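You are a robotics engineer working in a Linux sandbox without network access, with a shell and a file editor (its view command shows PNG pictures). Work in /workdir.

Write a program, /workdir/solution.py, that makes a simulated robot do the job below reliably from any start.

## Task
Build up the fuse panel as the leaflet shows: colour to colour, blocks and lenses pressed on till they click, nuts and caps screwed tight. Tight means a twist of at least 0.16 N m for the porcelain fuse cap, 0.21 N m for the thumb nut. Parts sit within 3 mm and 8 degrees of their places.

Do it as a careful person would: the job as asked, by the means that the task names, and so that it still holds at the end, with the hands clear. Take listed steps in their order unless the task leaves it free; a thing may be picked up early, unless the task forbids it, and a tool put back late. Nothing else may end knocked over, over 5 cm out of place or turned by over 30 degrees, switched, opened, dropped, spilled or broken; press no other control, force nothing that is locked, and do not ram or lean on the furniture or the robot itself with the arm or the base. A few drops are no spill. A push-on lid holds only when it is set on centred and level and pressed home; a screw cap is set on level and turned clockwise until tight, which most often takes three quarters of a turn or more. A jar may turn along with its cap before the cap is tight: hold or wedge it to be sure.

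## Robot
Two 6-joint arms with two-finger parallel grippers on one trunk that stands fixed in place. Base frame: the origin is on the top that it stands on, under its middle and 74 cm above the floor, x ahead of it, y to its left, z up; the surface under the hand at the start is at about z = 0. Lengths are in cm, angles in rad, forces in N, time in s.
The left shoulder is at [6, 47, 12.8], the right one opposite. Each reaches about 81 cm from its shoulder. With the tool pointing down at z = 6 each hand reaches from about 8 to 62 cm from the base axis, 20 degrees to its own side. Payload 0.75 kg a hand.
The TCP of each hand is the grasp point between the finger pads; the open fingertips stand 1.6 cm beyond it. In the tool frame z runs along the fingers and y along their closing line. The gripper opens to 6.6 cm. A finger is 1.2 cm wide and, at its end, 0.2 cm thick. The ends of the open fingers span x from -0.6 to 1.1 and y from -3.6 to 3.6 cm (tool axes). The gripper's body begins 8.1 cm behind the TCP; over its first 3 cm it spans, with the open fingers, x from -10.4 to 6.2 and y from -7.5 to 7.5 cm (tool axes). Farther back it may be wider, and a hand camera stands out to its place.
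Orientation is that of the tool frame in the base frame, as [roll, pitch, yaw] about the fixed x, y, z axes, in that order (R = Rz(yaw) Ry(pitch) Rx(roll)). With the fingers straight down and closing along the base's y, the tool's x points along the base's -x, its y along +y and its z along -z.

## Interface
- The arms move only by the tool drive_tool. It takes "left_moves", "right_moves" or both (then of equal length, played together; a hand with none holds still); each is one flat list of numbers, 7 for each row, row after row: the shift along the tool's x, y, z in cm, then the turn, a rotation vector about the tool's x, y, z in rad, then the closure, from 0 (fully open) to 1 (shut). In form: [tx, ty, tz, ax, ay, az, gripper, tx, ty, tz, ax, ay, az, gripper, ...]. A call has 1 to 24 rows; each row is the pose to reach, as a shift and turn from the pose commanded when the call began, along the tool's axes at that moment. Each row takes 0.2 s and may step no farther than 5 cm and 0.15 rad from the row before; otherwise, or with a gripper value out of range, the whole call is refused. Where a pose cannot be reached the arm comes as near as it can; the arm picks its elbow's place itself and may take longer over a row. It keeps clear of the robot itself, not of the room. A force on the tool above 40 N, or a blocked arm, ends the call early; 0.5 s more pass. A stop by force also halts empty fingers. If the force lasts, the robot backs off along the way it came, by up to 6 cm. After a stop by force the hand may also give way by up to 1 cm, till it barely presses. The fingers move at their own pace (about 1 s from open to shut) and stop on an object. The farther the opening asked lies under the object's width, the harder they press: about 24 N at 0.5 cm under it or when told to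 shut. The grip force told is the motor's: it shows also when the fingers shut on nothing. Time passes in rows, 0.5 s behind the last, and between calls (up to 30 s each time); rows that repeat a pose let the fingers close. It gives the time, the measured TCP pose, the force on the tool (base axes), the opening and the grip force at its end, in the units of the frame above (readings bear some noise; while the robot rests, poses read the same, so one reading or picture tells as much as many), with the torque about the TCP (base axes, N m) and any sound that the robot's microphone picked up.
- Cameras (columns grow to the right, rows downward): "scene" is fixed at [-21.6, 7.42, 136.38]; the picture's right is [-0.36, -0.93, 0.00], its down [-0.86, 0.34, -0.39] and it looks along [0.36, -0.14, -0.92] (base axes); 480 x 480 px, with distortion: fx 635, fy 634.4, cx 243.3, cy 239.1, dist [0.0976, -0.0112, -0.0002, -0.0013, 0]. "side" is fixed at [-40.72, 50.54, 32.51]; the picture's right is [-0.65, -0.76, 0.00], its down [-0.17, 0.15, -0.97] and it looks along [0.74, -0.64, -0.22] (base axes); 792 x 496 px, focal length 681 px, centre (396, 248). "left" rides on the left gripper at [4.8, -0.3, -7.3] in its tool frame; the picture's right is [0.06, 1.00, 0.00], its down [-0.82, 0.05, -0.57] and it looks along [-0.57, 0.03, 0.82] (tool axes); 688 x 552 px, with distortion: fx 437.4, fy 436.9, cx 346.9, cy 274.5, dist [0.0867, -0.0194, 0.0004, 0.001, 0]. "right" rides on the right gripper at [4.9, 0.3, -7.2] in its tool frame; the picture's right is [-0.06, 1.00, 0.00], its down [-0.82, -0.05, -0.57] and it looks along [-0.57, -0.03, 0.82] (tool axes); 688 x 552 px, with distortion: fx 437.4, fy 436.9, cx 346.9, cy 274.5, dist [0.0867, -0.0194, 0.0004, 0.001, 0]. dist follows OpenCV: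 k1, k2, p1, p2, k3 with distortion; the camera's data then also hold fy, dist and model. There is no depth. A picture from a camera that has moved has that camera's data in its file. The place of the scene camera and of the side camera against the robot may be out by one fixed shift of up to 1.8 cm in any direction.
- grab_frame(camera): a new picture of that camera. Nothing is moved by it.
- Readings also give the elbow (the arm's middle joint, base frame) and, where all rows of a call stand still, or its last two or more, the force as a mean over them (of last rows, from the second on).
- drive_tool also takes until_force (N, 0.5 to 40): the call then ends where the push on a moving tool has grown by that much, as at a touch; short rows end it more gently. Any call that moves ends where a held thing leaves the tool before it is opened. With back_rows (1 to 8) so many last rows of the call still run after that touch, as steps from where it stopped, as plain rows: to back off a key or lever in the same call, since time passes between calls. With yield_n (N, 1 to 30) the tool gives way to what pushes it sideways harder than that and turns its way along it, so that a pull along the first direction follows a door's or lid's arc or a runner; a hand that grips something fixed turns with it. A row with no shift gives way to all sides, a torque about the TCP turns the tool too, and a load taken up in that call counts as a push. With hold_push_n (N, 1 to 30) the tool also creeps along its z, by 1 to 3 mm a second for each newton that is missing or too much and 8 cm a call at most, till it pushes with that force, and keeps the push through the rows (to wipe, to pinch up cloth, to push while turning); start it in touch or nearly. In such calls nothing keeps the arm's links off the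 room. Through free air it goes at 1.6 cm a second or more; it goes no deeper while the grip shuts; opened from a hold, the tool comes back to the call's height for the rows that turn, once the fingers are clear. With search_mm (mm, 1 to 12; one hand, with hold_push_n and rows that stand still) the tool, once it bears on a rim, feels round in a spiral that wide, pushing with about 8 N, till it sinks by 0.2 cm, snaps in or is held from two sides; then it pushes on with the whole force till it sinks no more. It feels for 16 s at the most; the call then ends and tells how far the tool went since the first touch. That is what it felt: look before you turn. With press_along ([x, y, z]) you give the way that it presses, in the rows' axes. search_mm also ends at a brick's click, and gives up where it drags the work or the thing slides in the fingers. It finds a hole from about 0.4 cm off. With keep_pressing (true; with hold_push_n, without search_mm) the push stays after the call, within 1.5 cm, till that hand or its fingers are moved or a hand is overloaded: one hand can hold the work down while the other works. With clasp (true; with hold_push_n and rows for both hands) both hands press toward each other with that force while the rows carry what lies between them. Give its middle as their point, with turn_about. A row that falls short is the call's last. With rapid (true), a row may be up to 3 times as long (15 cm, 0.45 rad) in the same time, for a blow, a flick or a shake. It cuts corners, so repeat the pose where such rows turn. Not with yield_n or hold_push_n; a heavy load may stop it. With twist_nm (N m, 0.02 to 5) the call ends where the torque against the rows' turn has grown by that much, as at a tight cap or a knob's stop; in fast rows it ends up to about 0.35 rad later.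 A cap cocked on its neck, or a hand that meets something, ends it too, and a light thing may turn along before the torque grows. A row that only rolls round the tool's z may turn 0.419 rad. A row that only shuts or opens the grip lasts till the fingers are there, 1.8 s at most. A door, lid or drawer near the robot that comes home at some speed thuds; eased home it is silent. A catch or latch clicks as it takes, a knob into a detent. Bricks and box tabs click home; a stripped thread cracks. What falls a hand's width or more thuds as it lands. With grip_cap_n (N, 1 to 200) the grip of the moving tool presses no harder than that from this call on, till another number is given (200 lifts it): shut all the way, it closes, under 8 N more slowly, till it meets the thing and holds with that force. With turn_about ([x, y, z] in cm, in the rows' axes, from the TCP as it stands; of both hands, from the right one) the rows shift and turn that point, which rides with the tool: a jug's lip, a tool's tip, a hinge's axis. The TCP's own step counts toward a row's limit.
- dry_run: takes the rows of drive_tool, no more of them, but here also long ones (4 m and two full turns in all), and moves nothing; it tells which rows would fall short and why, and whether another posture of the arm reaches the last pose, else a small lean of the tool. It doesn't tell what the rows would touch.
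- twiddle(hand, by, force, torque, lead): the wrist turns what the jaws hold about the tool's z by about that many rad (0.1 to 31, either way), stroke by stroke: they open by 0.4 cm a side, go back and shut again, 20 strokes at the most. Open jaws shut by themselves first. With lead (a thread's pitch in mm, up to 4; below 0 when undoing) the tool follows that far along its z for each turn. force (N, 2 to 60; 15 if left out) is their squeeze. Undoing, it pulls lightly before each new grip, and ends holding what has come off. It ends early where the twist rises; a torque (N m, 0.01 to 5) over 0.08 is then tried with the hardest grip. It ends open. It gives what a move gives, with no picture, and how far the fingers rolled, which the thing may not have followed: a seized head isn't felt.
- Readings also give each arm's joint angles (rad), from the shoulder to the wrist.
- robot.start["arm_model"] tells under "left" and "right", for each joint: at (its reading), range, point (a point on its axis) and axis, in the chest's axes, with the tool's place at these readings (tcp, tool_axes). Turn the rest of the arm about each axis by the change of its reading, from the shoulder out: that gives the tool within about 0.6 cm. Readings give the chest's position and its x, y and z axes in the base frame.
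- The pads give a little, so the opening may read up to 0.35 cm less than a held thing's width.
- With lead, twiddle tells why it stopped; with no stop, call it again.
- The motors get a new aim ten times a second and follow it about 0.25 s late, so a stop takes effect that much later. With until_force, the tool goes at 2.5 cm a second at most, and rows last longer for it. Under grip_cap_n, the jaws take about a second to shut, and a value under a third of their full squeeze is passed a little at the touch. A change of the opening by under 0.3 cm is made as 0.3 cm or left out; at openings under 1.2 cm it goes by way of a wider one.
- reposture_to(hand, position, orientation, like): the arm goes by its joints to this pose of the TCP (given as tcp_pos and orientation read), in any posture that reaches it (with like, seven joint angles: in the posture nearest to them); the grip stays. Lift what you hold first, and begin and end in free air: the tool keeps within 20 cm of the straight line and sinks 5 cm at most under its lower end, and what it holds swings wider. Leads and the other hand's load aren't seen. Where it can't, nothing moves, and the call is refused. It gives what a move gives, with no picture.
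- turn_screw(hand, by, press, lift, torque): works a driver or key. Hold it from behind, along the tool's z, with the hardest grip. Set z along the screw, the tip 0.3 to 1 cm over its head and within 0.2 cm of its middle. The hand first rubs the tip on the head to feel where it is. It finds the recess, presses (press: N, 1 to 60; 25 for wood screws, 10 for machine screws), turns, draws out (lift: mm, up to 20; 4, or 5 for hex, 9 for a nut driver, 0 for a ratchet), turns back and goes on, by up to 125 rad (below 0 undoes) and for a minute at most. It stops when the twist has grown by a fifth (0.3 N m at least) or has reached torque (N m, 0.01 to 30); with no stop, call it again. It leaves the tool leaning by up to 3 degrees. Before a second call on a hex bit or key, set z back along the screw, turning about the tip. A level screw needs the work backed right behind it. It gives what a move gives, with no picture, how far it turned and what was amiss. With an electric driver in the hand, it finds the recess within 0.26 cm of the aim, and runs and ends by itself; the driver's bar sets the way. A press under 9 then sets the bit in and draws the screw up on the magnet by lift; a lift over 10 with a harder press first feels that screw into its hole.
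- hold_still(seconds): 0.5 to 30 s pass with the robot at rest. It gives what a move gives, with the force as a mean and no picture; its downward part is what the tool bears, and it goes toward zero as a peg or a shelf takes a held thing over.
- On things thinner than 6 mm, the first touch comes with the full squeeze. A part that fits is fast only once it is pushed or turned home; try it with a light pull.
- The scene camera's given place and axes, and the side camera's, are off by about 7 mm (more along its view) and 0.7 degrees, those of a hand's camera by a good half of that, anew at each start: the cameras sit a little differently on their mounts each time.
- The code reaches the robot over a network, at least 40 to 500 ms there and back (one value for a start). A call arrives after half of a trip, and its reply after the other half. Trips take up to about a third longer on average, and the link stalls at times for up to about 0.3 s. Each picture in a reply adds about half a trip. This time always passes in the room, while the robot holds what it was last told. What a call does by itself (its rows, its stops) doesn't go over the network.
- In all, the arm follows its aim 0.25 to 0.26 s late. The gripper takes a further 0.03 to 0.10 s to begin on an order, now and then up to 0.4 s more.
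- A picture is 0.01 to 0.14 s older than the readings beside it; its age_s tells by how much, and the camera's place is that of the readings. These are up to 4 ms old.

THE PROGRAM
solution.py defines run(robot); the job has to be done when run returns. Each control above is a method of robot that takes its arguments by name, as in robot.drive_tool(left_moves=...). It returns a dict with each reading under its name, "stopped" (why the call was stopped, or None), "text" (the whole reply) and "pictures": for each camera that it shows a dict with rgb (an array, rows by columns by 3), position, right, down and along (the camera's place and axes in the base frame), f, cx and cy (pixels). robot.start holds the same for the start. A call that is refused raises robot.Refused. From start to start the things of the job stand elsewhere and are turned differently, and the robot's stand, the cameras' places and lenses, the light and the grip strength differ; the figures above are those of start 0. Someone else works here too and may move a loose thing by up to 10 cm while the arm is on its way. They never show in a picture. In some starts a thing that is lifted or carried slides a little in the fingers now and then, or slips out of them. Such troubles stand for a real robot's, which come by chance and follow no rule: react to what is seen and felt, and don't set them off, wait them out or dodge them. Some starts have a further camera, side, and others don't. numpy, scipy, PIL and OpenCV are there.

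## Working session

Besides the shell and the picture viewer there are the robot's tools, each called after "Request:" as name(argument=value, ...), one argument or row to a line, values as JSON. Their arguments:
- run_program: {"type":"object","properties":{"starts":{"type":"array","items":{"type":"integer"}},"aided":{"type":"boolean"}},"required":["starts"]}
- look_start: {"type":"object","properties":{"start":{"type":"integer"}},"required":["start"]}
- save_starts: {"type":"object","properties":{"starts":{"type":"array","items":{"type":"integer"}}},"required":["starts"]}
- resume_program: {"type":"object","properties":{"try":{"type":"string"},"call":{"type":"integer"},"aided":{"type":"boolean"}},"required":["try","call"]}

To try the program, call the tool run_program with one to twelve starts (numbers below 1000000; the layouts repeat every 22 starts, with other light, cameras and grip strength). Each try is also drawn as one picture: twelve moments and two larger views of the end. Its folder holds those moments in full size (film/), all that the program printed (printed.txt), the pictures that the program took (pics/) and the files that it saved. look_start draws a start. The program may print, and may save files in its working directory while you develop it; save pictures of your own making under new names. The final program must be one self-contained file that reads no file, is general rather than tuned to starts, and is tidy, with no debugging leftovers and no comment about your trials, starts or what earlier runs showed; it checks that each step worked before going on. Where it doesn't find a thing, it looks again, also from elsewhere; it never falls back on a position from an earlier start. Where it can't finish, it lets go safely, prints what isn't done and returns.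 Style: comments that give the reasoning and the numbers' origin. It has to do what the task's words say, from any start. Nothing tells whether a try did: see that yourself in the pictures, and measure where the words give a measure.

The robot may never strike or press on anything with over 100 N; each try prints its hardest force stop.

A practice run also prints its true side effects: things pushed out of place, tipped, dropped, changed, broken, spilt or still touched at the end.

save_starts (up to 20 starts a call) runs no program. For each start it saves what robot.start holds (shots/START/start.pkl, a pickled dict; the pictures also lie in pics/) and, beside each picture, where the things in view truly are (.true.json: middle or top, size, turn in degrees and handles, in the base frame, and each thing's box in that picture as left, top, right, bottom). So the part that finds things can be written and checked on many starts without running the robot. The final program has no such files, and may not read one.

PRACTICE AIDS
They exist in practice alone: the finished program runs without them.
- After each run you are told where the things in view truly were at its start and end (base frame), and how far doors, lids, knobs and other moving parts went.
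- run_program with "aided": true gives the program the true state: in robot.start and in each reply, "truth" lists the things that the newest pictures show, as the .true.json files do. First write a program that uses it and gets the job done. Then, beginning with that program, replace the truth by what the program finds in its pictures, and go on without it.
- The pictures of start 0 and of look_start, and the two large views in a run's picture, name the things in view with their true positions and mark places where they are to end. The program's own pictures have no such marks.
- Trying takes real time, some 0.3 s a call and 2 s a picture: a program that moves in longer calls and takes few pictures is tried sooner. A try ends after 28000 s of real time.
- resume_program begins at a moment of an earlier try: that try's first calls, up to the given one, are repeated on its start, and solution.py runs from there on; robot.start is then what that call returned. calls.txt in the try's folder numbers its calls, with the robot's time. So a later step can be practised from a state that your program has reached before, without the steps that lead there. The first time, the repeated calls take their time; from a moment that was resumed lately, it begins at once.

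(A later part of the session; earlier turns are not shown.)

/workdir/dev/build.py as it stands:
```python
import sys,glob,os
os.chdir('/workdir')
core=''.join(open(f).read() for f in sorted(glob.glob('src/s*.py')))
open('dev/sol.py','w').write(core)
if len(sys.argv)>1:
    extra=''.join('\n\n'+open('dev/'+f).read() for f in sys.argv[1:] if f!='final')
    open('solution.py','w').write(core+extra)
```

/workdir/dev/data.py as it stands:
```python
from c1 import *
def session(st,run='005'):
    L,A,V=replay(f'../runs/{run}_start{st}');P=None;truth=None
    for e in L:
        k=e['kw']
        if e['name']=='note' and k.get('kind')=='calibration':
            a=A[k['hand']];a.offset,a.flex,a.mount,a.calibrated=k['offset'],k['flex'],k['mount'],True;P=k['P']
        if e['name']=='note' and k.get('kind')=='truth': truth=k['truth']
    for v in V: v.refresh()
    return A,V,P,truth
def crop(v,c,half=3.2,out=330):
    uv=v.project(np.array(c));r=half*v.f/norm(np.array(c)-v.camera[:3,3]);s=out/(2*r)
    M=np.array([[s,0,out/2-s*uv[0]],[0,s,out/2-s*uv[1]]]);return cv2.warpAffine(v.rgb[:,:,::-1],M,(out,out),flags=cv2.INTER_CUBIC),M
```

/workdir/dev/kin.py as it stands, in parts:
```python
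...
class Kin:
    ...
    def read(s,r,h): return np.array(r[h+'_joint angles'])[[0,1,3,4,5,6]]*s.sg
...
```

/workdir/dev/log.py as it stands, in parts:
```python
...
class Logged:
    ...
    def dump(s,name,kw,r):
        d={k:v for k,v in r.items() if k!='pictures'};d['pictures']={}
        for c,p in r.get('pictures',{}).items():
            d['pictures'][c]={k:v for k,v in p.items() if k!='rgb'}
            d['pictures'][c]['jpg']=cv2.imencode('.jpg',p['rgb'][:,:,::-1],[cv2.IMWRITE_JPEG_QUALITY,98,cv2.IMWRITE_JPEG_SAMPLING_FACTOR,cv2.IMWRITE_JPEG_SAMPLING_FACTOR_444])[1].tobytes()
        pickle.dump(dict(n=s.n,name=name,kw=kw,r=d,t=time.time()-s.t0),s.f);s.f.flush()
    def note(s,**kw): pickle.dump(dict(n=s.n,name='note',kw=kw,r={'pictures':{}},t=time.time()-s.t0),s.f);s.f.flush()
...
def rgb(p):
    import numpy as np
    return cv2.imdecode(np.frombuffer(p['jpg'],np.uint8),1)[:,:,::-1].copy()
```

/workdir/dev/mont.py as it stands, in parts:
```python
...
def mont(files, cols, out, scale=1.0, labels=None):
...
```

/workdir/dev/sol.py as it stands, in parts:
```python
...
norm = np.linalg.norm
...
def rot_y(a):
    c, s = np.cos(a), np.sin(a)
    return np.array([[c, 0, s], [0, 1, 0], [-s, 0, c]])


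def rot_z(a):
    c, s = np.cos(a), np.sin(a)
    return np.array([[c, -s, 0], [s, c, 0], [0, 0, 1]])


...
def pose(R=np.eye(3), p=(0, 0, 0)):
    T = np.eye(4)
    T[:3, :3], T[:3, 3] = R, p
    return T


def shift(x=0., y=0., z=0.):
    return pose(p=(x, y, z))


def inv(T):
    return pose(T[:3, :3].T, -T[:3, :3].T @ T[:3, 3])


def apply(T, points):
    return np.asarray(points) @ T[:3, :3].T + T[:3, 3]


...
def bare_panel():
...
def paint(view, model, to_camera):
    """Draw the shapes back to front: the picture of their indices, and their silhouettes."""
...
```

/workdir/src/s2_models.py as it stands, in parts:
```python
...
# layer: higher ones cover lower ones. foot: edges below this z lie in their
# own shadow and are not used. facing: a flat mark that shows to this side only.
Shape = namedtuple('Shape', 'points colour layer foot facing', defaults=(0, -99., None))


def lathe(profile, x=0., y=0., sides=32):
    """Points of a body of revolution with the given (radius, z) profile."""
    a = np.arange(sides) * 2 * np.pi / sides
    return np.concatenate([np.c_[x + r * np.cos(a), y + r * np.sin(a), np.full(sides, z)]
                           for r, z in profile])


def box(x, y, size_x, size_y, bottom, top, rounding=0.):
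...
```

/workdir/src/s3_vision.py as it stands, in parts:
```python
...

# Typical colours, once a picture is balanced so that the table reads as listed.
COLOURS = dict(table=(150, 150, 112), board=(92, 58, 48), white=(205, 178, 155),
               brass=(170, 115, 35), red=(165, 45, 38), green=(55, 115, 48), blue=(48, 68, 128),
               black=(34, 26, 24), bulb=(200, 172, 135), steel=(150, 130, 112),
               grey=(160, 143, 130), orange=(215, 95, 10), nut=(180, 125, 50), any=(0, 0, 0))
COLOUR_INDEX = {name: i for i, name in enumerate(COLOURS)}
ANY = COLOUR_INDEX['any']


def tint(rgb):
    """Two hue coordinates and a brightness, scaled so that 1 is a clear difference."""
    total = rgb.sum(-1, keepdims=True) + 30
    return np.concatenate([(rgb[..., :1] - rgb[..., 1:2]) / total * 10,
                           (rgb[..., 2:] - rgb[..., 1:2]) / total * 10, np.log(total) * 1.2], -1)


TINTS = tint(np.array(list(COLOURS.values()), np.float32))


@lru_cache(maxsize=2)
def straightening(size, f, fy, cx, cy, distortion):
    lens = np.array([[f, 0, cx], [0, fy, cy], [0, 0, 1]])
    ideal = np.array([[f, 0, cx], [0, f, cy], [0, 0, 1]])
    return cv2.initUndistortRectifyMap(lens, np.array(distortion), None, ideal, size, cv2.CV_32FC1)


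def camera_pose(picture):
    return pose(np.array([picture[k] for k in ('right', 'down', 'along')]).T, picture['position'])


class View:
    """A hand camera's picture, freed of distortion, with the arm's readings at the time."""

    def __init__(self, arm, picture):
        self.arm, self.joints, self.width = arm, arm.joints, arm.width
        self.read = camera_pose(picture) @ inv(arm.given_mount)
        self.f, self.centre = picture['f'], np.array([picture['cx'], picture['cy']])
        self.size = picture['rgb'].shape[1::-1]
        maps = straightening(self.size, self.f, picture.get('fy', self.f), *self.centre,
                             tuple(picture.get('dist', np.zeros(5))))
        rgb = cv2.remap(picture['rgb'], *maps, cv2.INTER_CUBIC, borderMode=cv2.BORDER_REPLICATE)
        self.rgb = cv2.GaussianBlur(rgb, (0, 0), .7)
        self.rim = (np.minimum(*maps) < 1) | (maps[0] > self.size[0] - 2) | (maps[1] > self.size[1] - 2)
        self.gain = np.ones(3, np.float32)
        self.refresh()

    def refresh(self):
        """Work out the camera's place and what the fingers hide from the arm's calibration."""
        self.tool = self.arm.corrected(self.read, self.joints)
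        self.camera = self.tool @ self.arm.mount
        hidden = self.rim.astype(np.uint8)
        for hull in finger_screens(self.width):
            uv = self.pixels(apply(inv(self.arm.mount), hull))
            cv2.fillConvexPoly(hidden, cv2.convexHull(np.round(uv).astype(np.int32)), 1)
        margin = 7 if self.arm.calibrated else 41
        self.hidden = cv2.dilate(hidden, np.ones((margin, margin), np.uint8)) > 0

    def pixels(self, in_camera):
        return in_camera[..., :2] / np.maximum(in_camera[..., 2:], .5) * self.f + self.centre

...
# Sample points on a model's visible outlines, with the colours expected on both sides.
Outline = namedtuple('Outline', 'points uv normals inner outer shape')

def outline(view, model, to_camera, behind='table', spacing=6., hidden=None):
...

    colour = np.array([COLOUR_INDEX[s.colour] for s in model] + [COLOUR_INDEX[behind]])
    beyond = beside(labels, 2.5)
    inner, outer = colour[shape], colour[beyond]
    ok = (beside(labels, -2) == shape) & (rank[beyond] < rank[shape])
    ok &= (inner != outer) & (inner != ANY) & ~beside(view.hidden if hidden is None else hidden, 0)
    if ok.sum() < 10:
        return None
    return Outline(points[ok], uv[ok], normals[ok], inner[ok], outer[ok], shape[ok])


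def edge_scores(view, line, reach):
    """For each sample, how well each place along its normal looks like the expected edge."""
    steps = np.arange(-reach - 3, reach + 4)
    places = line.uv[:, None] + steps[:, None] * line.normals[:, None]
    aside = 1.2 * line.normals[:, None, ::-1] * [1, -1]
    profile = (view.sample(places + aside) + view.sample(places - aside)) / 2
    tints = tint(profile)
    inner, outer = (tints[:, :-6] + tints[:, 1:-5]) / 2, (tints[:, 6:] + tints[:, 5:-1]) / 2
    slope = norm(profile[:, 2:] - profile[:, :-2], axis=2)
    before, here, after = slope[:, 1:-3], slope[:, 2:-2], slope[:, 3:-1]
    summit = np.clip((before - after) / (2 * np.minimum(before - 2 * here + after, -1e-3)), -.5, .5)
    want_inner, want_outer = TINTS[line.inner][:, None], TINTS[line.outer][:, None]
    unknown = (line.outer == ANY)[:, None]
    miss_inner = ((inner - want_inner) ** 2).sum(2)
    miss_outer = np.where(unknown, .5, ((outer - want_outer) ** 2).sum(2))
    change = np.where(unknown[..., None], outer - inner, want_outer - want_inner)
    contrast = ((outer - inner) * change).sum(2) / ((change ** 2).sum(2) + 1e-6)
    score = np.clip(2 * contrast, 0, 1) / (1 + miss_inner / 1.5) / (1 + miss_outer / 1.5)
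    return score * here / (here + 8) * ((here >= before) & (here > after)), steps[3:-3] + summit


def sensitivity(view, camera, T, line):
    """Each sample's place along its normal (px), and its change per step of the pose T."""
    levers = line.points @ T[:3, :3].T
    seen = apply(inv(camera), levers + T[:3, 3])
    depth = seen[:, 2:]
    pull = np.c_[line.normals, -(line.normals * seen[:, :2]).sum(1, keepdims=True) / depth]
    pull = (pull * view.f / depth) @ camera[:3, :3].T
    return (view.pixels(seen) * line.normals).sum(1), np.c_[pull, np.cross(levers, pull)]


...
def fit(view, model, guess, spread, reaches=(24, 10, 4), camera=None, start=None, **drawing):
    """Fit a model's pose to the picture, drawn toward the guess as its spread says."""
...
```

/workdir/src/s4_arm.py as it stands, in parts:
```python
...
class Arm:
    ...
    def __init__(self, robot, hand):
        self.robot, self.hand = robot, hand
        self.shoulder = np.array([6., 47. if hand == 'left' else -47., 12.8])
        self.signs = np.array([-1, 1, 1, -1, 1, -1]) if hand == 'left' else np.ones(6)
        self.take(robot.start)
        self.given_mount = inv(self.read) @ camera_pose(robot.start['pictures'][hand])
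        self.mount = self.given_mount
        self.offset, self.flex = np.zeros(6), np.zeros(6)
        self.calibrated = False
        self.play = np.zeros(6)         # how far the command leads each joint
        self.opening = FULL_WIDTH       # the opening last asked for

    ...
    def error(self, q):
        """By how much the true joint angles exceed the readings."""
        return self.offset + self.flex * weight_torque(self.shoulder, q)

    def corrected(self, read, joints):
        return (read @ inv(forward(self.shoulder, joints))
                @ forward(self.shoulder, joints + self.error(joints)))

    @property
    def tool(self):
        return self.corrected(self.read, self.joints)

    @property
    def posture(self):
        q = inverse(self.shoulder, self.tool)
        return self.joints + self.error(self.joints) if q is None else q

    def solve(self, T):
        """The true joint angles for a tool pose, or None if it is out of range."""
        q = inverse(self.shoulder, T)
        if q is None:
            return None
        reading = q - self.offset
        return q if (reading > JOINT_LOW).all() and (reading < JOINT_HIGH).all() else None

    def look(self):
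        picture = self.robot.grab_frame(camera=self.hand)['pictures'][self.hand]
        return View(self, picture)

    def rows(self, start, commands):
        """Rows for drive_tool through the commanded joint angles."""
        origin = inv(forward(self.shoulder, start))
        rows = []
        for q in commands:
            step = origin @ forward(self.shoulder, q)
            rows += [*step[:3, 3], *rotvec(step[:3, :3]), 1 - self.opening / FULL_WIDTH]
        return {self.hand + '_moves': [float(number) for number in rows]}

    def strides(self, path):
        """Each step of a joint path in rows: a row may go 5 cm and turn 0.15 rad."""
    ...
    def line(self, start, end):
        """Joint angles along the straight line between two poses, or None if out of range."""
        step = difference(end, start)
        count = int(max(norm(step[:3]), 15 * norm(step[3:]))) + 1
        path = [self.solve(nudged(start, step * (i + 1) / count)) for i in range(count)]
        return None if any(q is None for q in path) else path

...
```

View /workdir/v/m1.png

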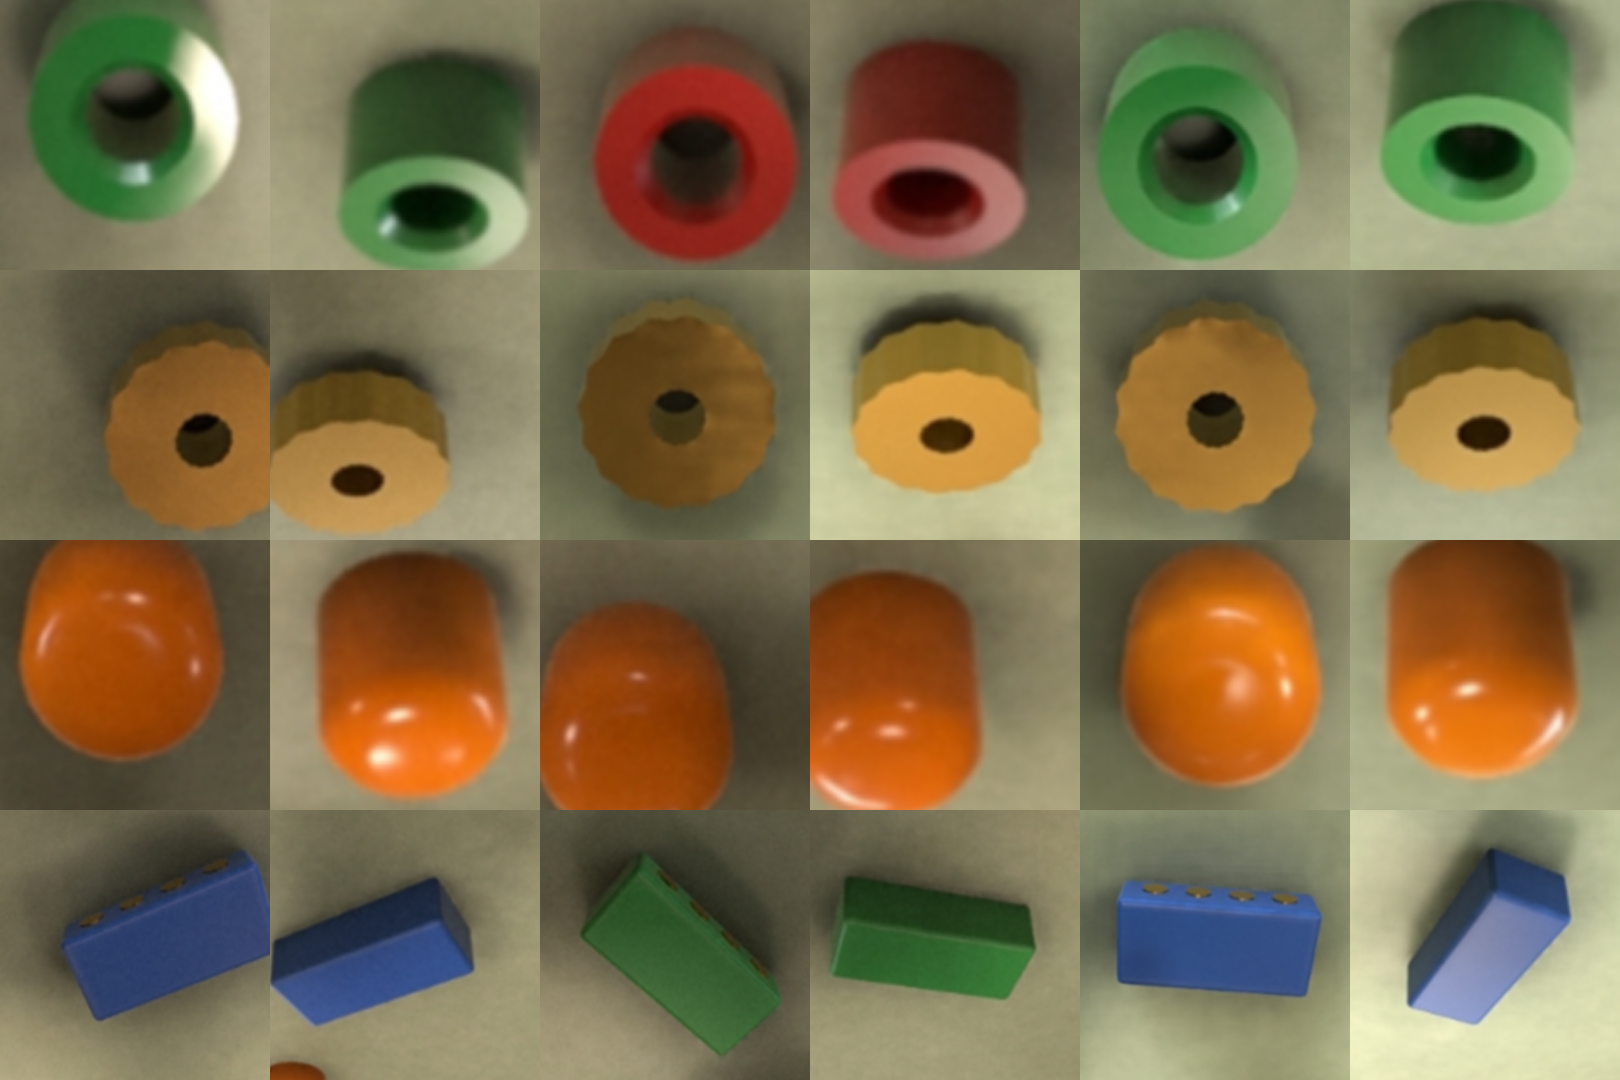

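View /workdir/v/m2.png

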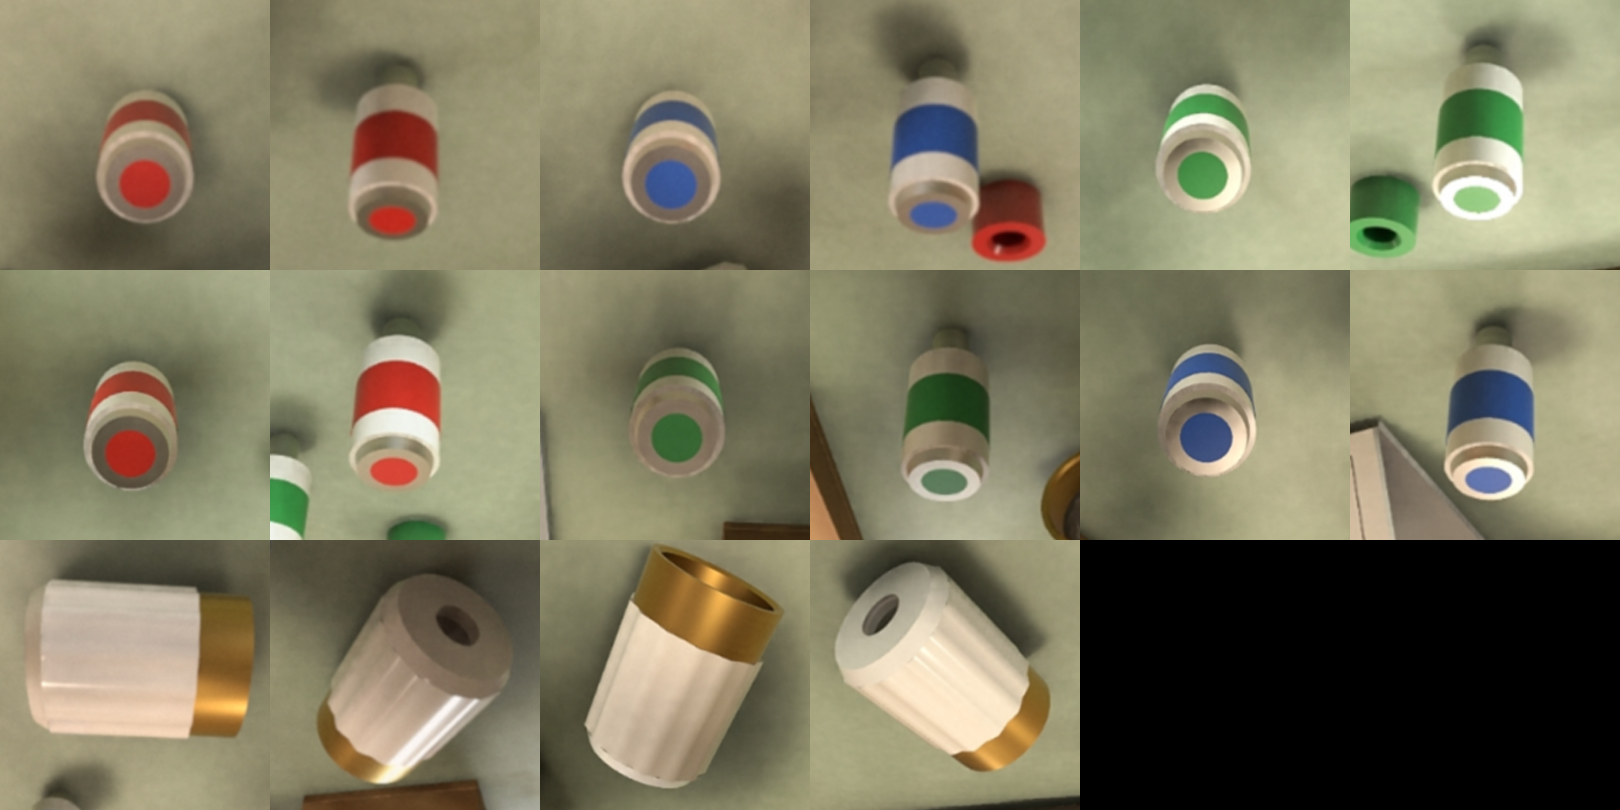

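```bash
cd /workdir/dev; cat > c5.py <<'E'
from data import *
ims=[]
for st,idx in ((0,(3,4,8)),(9,(1,7,9))):
    A,V,P,T=session(st);S=[v for v in V if v.note.get('kind')=='survey'];S=[S[i] for i in idx]+[S[-6]]
    a=[];b=[];c=[]
    for v in S:
        l=np.log(cv2.GaussianBlur(v.rgb,(0,0),1).astype(np.float32)+4);g=l[...,1]-(l[...,0]+l[...,2])/2;w=(l[...,0]-l[...,2])/2
        im=v.rgb[:,:,::-1].copy();im[v.hidden]//=3
        a.append(im);b.append(cv2.applyColorMap(np.clip((g+.1)/.4*255,0,255).astype(np.uint8),cv2.COLORMAP_JET));c.append(cv2.applyColorMap(np.clip((w+.1)/.6*255,0,255).astype(np.uint8),cv2.COLORMAP_JET))
    ims+=a+b
mont(ims,4,'../v/m1.png',scale=.58)
E
python3 c5.py
```

```text
(no output)
```

View /workdir/v/m1.png

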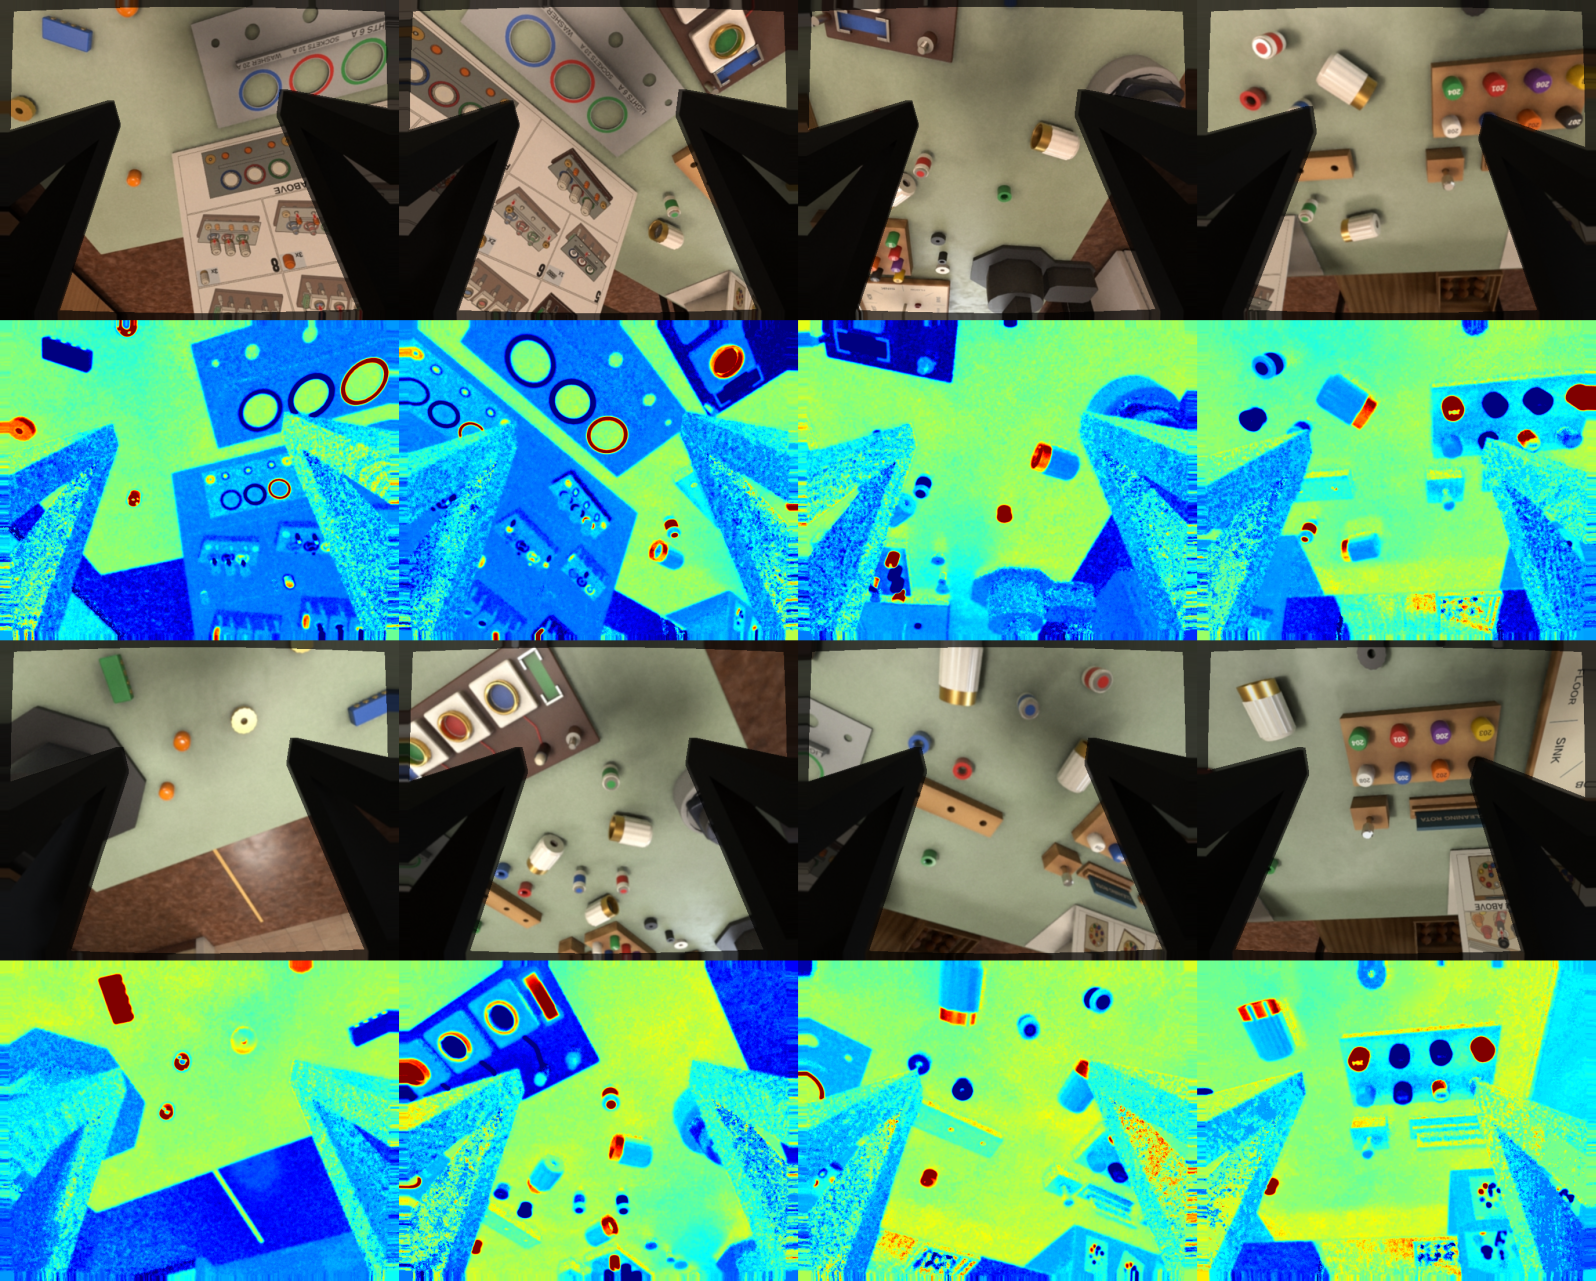

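```bash
cd /workdir/dev; cat > c6.py <<'E'
from data import *
np.set_printoptions(precision=2,suppress=True,linewidth=200)
# colour statistics per material relative to the view's table colour
def lc(rgb):
    l=np.log(rgb.astype(np.float32)+4);return np.stack([l[...,1]-(l[...,0]+l[...,2])/2,(l[...,0]-l[...,2])/2,l[...,1]],-1)
acc={}
for st in (0,1,3,6,9,11,12,16):
    A,V,P,T=session(st)
    for h in('right','left'):
        S=[v for v in V if v.arm.hand==h];px=np.concatenate([lc(v.rgb[::8,::8])[~v.hidden[::8,::8]] for v in S if v.note.get('kind')=='survey'])
        px=px[(px[:,2]>3.8)&(px[:,0]>.03)];H,a,b=np.histogram2d(px[:,0],px[:,1],[np.arange(0,.3,.01),np.arange(-.2,.5,.02)]);i,j=np.unravel_index(cv2.GaussianBlur(H,(0,0),1.5).argmax(),H.shape);m=np.array([a[i]+.005,b[j]+.01])
        per=[]
        for v in S:
            x=lc(v.rgb[::4,::4])[~v.hidden[::4,::4]];k=(abs(x[:,0]-m[0])<.05)&(abs(x[:,1]-m[1])<.12)&(x[:,2]>3.6)
            if k.sum()<300: continue
            t=np.median(x[k],0);per.append(t)
            gain=np.array([150,150,112])/np.median(v.rgb[::4,::4][~v.hidden[::4,::4]][k],0)
            if v.note.get('kind')=='calib':
                md=bare_panel();lab,_=paint(v,md,inv(v.camera)@P)
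                for i,s in enumerate(md):
                    mk=(cv2.erode((lab==i).astype(np.uint8),np.ones((3,3)))>0)&~v.hidden
                    if mk.sum()>20: acc.setdefault(s.colour,[]).append(np.median(v.rgb[mk],0)*gain)
        per=np.array(per);print(st,h,m,'per view sd',per.std(0),'mean',per.mean(0))
for k,x in acc.items(): x=np.array(x);print(k,len(x),np.median(x,0),'lc',np.median(lc(x),0),lc(x).std(0))
E
python3 c6.py
```

```text
0 right [0.11 0.15] per view sd [0.   0.   0.08] mean [0.1  0.15 4.98]
0 left [0.1  0.13] per view sd [0.   0.   0.09] mean [0.1  0.13 5.02]
1 right [0.12 0.13] per view sd [0.   0.   0.08] mean [0.11 0.14 5.14]
1 left [0.12 0.09] per view sd [0.   0.   0.07] mean [0.11 0.09 5.22]
3 right [0.12 0.07] per view sd [0.   0.   0.07] mean [0.12 0.06 5.08]
3 left [0.11 0.07] per view sd [0.   0.   0.07] mean [0.11 0.08 4.99]
6 right [0.12 0.13] per view sd [0.   0.   0.07] mean [0.12 0.13 5.02]
6 left [0.12 0.13] per view sd [0.   0.   0.07] mean [0.12 0.14 5.06]
9 right [0.12 0.09] per view sd [0.   0.   0.07] mean [0.12 0.08 5.13]
9 left [0.11 0.07] per view sd [0.   0.   0.07] mean [0.11 0.08 5.02]
11 right [0.12 0.11] per view sd [0.   0.   0.07] mean [0.13 0.11 5.2 ]
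11 left [0.12 0.11] per view sd [0.   0.   0.05] mean [0.13 0.11 5.17]
12 right [0.12 0.15] per view sd [0.   0.   0.07] mean [0.13 0.15 4.97]
12 left [0.12 0.11] per view sd [0.   0.   0.08] mean [0.12 0.11 5.11]
16 right [0.12 0.09] per view sd [0.   0.01 0.06] mean [0.11 0.09 5.02]
16 left [0.12 0.11] per view sd [0.   0.01 0.06] mean [0.12 0.12 4.88]
board 192 [86.13 61.14 46.45] lc [-0.03  0.29  4.18] [0.01 0.03 0.15]
white 576 [200.32 185.29 154.16] lc [0.05 0.13 5.24] [0.01 0.02 0.16]
brass 571 [151.03 111.61  49.36] lc [0.23 0.53 4.75] [0.03 0.08 0.19]
any 1724 [62.39 63.49 45.73] lc [0.01 0.16 4.21] [0.27 0.27 0.37]
black 551 [29.06 22.56 17.73] lc [-0.02  0.2   3.28] [0.04 0.07 0.26]
bulb 535 [181.76 166.78 130.92] lc [0.08 0.17 5.14] [0.01 0.03 0.18]
green 128 [ 70.97 128.76  63.06] lc [0.64 0.06 4.89] [0.1  0.02 0.12]
steel 1178 [139.46 125.6   99.73] lc [0.05 0.16 4.86] [0.02 0.04 0.29]
blue 152 [ 61.69  84.59 133.01] lc [-0.06 -0.34  4.48] [0.02 0.08 0.21]
```

```bash
cd /workdir/src; python3 - <<'E'
s=open('s3_vision.py').read()
a=s.index('# Typical colours');b=s.index('def tint')
s=s[:a]+'''# Typical colours, once a picture is balanced so that the table reads as listed.
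COLOURS = dict(table=(150, 150, 112), board=(86, 61, 46), white=(200, 185, 154),
               brass=(160, 115, 45), red=(170, 48, 38), green=(68, 130, 62), blue=(58, 82, 135),
               orange=(215, 100, 12), black=(30, 24, 19), bulb=(182, 167, 131),
               steel=(140, 126, 100), grey=(155, 145, 128), glare=(245, 240, 195), any=(0, 0, 0))
# Upright walls get about half the light of the faces on top.
COLOURS.update({'dark ' + name: tuple(.55 * np.array(COLOURS[name]))
                for name in ('red', 'green', 'blue', 'brass', 'grey')})
COLOUR_INDEX = {name: i for i, name in enumerate(COLOURS)}
ANY, GLARE = COLOUR_INDEX['any'], COLOUR_INDEX['glare']


def hues(rgb):
    """Greenness and warmth: colour ratios that do not change with the brightness."""
    r, g, b = np.moveaxis(np.log(rgb + np.float32(4)), -1, 0)
    return g - (r + b) / 2, (r - b) / 2


def white_balance(views):
    """Gains that give the table, the one pale green surface in these views, its listed colour."""
    rgb = np.concatenate([view.rgb[::6, ::6][~view.hidden[::6, ::6]] for view in views])
    green, warm = hues(rgb)
    table = (green > .07) & (green < .2) & (abs(warm - .11) < .17) & (rgb[:, 1] > 50)
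    return (COLOURS['table'] / np.median(rgb[table], axis=0)).astype(np.float32)


def classify(rgb):
    """Name each pixel of a balanced picture by the index of a colour."""
    green, warm = hues(rgb)         # both are 0.14 for the table
    red = warm - green              # log of R / G
    bright = rgb[..., 1]
    rules = (('black', rgb.max(-1) < 38),
             ('blue', warm < -.08),
             ('green', (red < -.14) & (green > .22)),
             ('orange', (red > .55) & (green > .03) & (warm > .75)),
             ('red', (red > .55) & (green < -.13)),
             ('brass', (warm > .36) & (green > .17)),
             ('glare', (bright > 225) & (warm > .17)),
             ('table', (abs(green - .15) < .055) & (abs(warm - .14) < .13)),
             ('white', (abs(green - .04) < .06) & (abs(warm - .14) < .13) & (bright > 70)))
    return np.select([rule for _, rule in rules], [COLOUR_INDEX[name] for name, _ in rules],
                     ANY).astype(np.uint8)


'''+s[b:]
s=s.replace('''        self.gain = np.ones(3, np.float32)
        self.refresh()''','''        self.refresh()''')
s=s.replace('''        self.camera = self.tool @ self.arm.mount
''','''        self.camera = self.tool @ self.arm.mount
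        self.gain, self.known_classes = self.arm.gain, None
''')
s=s.replace('''    def pixels(self, in_camera):''','''    @property
    def classes(self):
        if self.known_classes is None:
            self.known_classes = classify(self.rgb * self.gain)
        return self.known_classes

    def shows(self, *colours):
        return np.isin(self.classes, [COLOUR_INDEX[name] for name in colours]) & ~self.hidden

    def window(self, point, radius):
        """The part of the view round a point in the room, which is quicker to work on."""
        seen = apply(inv(self.camera), point)
        half = radius * self.f * norm(seen) / max(seen[2], 1) ** 2 + 12
        uv = self.pixels(seen)
        u0, v0 = np.clip(uv - half, 0, np.array(self.size) - 12).astype(int)
        u1, v1 = np.clip(uv + half, [u0 + 12, v0 + 12], self.size).astype(int)
        part = copy(self)
        part.centre, part.size = self.centre - [u0, v0], (u1 - u0, v1 - v0)
        part.rgb, part.rim, part.hidden, part.known_classes = (
            None if picture is None else picture[v0:v1, u0:u1]
            for picture in (self.rgb, self.rim, self.hidden, self.known_classes))
        return part

    def pixels(self, in_camera):''')
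a=s.index("    want_inner, want_outer = TINTS");b=s.index('def sensitivity')
s=s[:a]+'''    unknown = (line.outer == ANY)[:, None]

    def likeness(inner_colour, outer_colour):
        want_inner, want_outer = TINTS[inner_colour][:, None], TINTS[outer_colour][:, None]
        miss_inner = ((inner - want_inner) ** 2).sum(2)
        miss_outer = np.where(unknown, .5, ((outer - want_outer) ** 2).sum(2))
        change = np.where(unknown[..., None], outer - inner, want_outer - want_inner)
        contrast = ((outer - inner) * change).sum(2) / ((change ** 2).sum(2) + 1e-2)
        return np.clip(2 * contrast, 0, 1) / (1 + miss_inner / 1.5) / (1 + miss_outer / 1.5)

    score = likeness(line.inner, line.outer)
    if line.glossy.any():
        glaring = np.where(line.glossy, GLARE, [line.inner, line.outer])
        score = np.maximum(score, .6 * likeness(*glaring))
    return score * here / (here + 8) * ((here >= before) & (here > after)), steps[3:-3] + summit


'''+s[b:]
s=s.replace("Outline = namedtuple('Outline', 'points uv normals inner outer shape')","Outline = namedtuple('Outline', 'points uv normals inner outer glossy')")
s=s.replace("    return Outline(points[ok], uv[ok], normals[ok], inner[ok], outer[ok], shape[ok])","""    glossy = np.array([s.glossy for s in model] + [False])[[shape, beyond],]
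    return Outline(points[ok], uv[ok], normals[ok], inner[ok], outer[ok], glossy[:, ok])""")
open('s3_vision.py','w').write(s)
s=open('s2_models.py').read()
s=s.replace("""# own shadow and are not used. facing: a flat mark that shows to this side only.
Shape = namedtuple('Shape', 'points colour layer foot facing', defaults=(0, -99., None))""","""# own shadow and are not used. facing: a flat mark that shows to this side only.
# glossy: a flat face that may mirror a lamp.
Shape = namedtuple('Shape', 'points colour layer foot facing glossy',
                   defaults=(0, -99., None, False))""")
open('s2_models.py','w').write(s)
s=open('s4_arm.py').read()
s=s.replace("        self.calibrated = False\n","        self.gain = np.ones(3, np.float32)\n        self.calibrated = False\n")
open('s4_arm.py','w').write(s)
E
cd ../dev; python3 build.py
python3 - <<'E'
s=open('data.py').read()
s=s.replace("    for v in V: v.refresh()\n","    for a in A.values(): a.gain=white_balance([v for v in V if v.arm is a and v.note.get('kind')=='survey'])\n    for v in V: v.refresh()\n")
s+='''
PAL={'table':(110,150,110),'white':(255,255,255),'brass':(40,170,220),'red':(0,0,255),'green':(0,255,0),'blue':(255,60,0),'orange':(0,110,255),'black':(0,0,0),'glare':(255,0,255),'any':(90,70,70)}
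def classimg(v):
    pal=np.zeros((len(COLOURS),3),np.uint8)
    for k,c in PAL.items(): pal[COLOUR_INDEX[k]]=c
    return pal[v.classes]
def overlay(v,model,T,c=None,half=3,out=270,camera=None,**kw):
    im,M=crop(v,T[:3,3] if c is None else c,half,out);l=outline(v,model,inv(v.camera if camera is None else camera)@T,spacing=4,**kw)
    if l:
        for p in l.uv@M[:,:2].T+M[:,2]: cv2.circle(im,tuple(np.round(p*16).astype(int)),14,(255,0,255),-1,cv2.LINE_AA,4)
    return im
'''
open('data.py','w').write(s)
E
cat > c7.py <<'E'
from data import *
import pickle
def disc(r,z,c,side=1,glossy=False,x=0,y=0): return Shape(lathe([(r,z)],x,y),c,facing=side*Z,glossy=glossy)
G=dict(ring=dict(r=1.25,h=1.8,hr=.55,hz=1.6),nut=dict(r=1.46,h=1.5,hr=.42),lens=dict(r=1.05,z1=1.5,r2=.85,z2=1.9,r3=.45,h=2.1),
 block=dict(w=1.5,l=4.6,h=2.0,rd=.08,sr=.28,s1=.52,s2=1.55,sz=2.08),cartridge=dict(r=1.05,z0=1.1,b0=2.0,b1=3.6,z1=4.45,cr=.85,h=4.8,dr=.52),
 cap=dict(cr=1.95,cz=1.4,r=2.07,z1=5.4,r2=1.75,h=5.8,hr=.55,ir=1.75))
def model(k,c,g):
    if k=='ring': return [Shape(lathe([(g['r'],0),(g['r'],g['h'])]),'dark '+c,foot=.5),disc(g['r'],g['h'],c,glossy=True),Shape(lathe([(g['hr'],g['hz'])]),'black',1,facing=Z)]
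    if k=='nut': return [Shape(lathe([(g['r'],0),(g['r'],g['h'])]),'dark brass',foot=.5),disc(g['r'],g['h'],'brass',glossy=True),disc(g['hr'],g['h'],'black')]
    if k=='lens': return [Shape(lathe([(g['r'],0),(g['r'],g['z1']),(g['r2'],g['z2']),(g['r3'],g['h'])]),'orange')]
    if k=='block': return [Shape(box(0,0,g['w'],g['l'],0,g['h'],g['rd']),c)]+[Shape(lathe([(g['sr'],g['sz'])],0,y),'brass',1,facing=Z) for y in(-g['s2'],-g['s1'],g['s1'],g['s2'])]
    if k=='cartridge': r=g['r'];return [Shape(lathe([(.5,0),(.5,g['z0'])]),'any'),Shape(lathe([(r,g['z0']),(r,g['b0'])]),'white'),Shape(lathe([(r,g['b0']),(r,g['b1'])]),c),Shape(lathe([(r,g['b1']),(r,g['z1'])]),'white'),Shape(lathe([(g['cr'],g['z1']),(g['cr'],g['h'])]),'steel',glossy=True),disc(g['dr'],g['h'],c)]
    if k=='cap': return [Shape(lathe([(g['cr'],0),(g['cr'],g['cz'])]),'brass'),disc(g['ir'],0,'any',-1),Shape(lathe([(g['r'],g['cz']),(g['r'],g['z1']),(g['r2'],g['h'])]),'white'),disc(g['hr'],g['h'],'dark grey')]
O={k:[] for k in G}
for st in (0,1,3,6,9,11,12,16):
    A,V,P,T=session(st)
    for v in V:
        if v.note.get('kind')!='close': continue
        t=v.note['part'];k=t['name'].split()[-1];c=t['name'].split()[0];w=v.window(np.array(t['centre']),4.5);w.rgb=w.rgb.copy();w.hidden=w.hidden.copy();w.rim=None
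        m=model(k,c,G[k]);best=None
        if t['tilt']<45: H=[shift(*t['centre'][:2])]
        else: H=[pose(rot_z(a)@rot_y(np.pi/2),t['centre'])@shift(z=-t['size'][2]/2) for a in np.arange(12)*np.pi/6]
        for h in H:
            f=fit(w,m,h,[1,1,.02,.003,.003,.3],(30,12,5))
            if best is None or f.quality>best.quality: best=f
        if best.quality>.4 and best.count>25: O[k].append([w,c,best.pose,best.quality,st])
        else: print('bad',st,t['name'],round(best.quality,2),best.count)
pickle.dump({k:[[dict(o[0].__dict__,arm=None),*o[1:]] for o in O[k]] for k in O},open('parts.pkl','wb'))
def sharp(w,m,T):
    f=fit(w,m,T,[1,1,.003,.001,.001,.3],(4,));l=outline(w,m,inv(w.camera)@f.pose,spacing=3)
    if l is None: return 0
    s,o=edge_scores(w,l,4);return (s*np.exp(-o**2/2)).max(1).mean()
for k in G:
    g=G[k];Os=O[k][::max(1,len(O[k])//16)]
    for it,d in enumerate((.08,.04,.02)):
        for key in g:
            xs=[-d,0,d];y=[np.mean([sharp(w,model(k,c,{**g,key:g[key]+x}),T) for w,c,T,*_ in Os]) for x in xs]
            g[key]+=xs[int(np.argmax(y))]
        for o in Os: o[2]=fit(o[0],model(k,o[1],g),o[2],[1,1,.003,.001,.001,.3],(6,4)).pose
    print(k,len(O[k]),{a:round(b,2) for a,b in g.items()},round(max(y),2),'q',np.round(np.percentile([o[3] for o in O[k]],[0,25,50,90]),2))
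ims=[]
for k in G:
    for w,c,T,q,st in O[k][::len(O[k])//6][:6]:
        m=model(k,c,G[k]);T=fit(w,m,T,[1,1,.003,.001,.001,.3],(6,4)).pose;h=max(s.points[:,2].max() for s in m)
        ims.append(overlay(w,m,T,apply(T,[0,0,h/2]),{'ring':1.9,'nut':2.1,'lens':1.7,'block':3,'cartridge':2.8,'cap':4}[k],230))
mont(ims,6,'../v/m1.png')
E
time python3 c7.py
```

```text
bad 0 lamp lens 0.35 39
bad 0 red gauge ring 0.39 42
bad 0 porcelain fuse cap 0.36 116
bad 16 lamp lens 0.0 38
bad 16 lamp lens 0.0 32
ring 29 {'r': 1.25, 'h': 1.7, 'hr': 0.57, 'hz': 1.5} 0.36 q [0.48 0.58 0.67 0.75]
nut 20 {'r': 1.46, 'h': 1.5, 'hr': 0.4} 0.42 q [0.51 0.65 0.76 0.81]
lens 19 {'r': 1.03, 'z1': 1.64, 'r2': 0.83, 'z2': 1.98, 'r3': 0.31, 'h': 1.96} 0.34 q [0.5  0.68 0.71 0.8 ]
block 20 {'w': 1.44, 'l': 4.52, 'h': 2.04, 'rd': 0.08, 'sr': 0.26, 's1': 0.48, 's2': 1.45, 'sz': 2.08} 0.4 q [0.57 0.62 0.65 0.75]
cartridge 32 {'r': 1.05, 'z0': 1.2, 'b0': 2.12, 'b1': 3.68, 'z1': 4.41, 'cr': 0.93, 'h': 4.72, 'dr': 0.54} 0.45 q [0.42 0.52 0.61 0.71]
cap 9 {'cr': 1.97, 'cz': 1.42, 'r': 2.07, 'z1': 5.28, 'r2': 1.77, 'h': 5.8, 'hr': 0.69, 'ir': 1.89} 0.54 q [0.58 0.71 0.76 0.81]
real	0m40.030s
user	0m38.727s
sys	0m0.371s
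```

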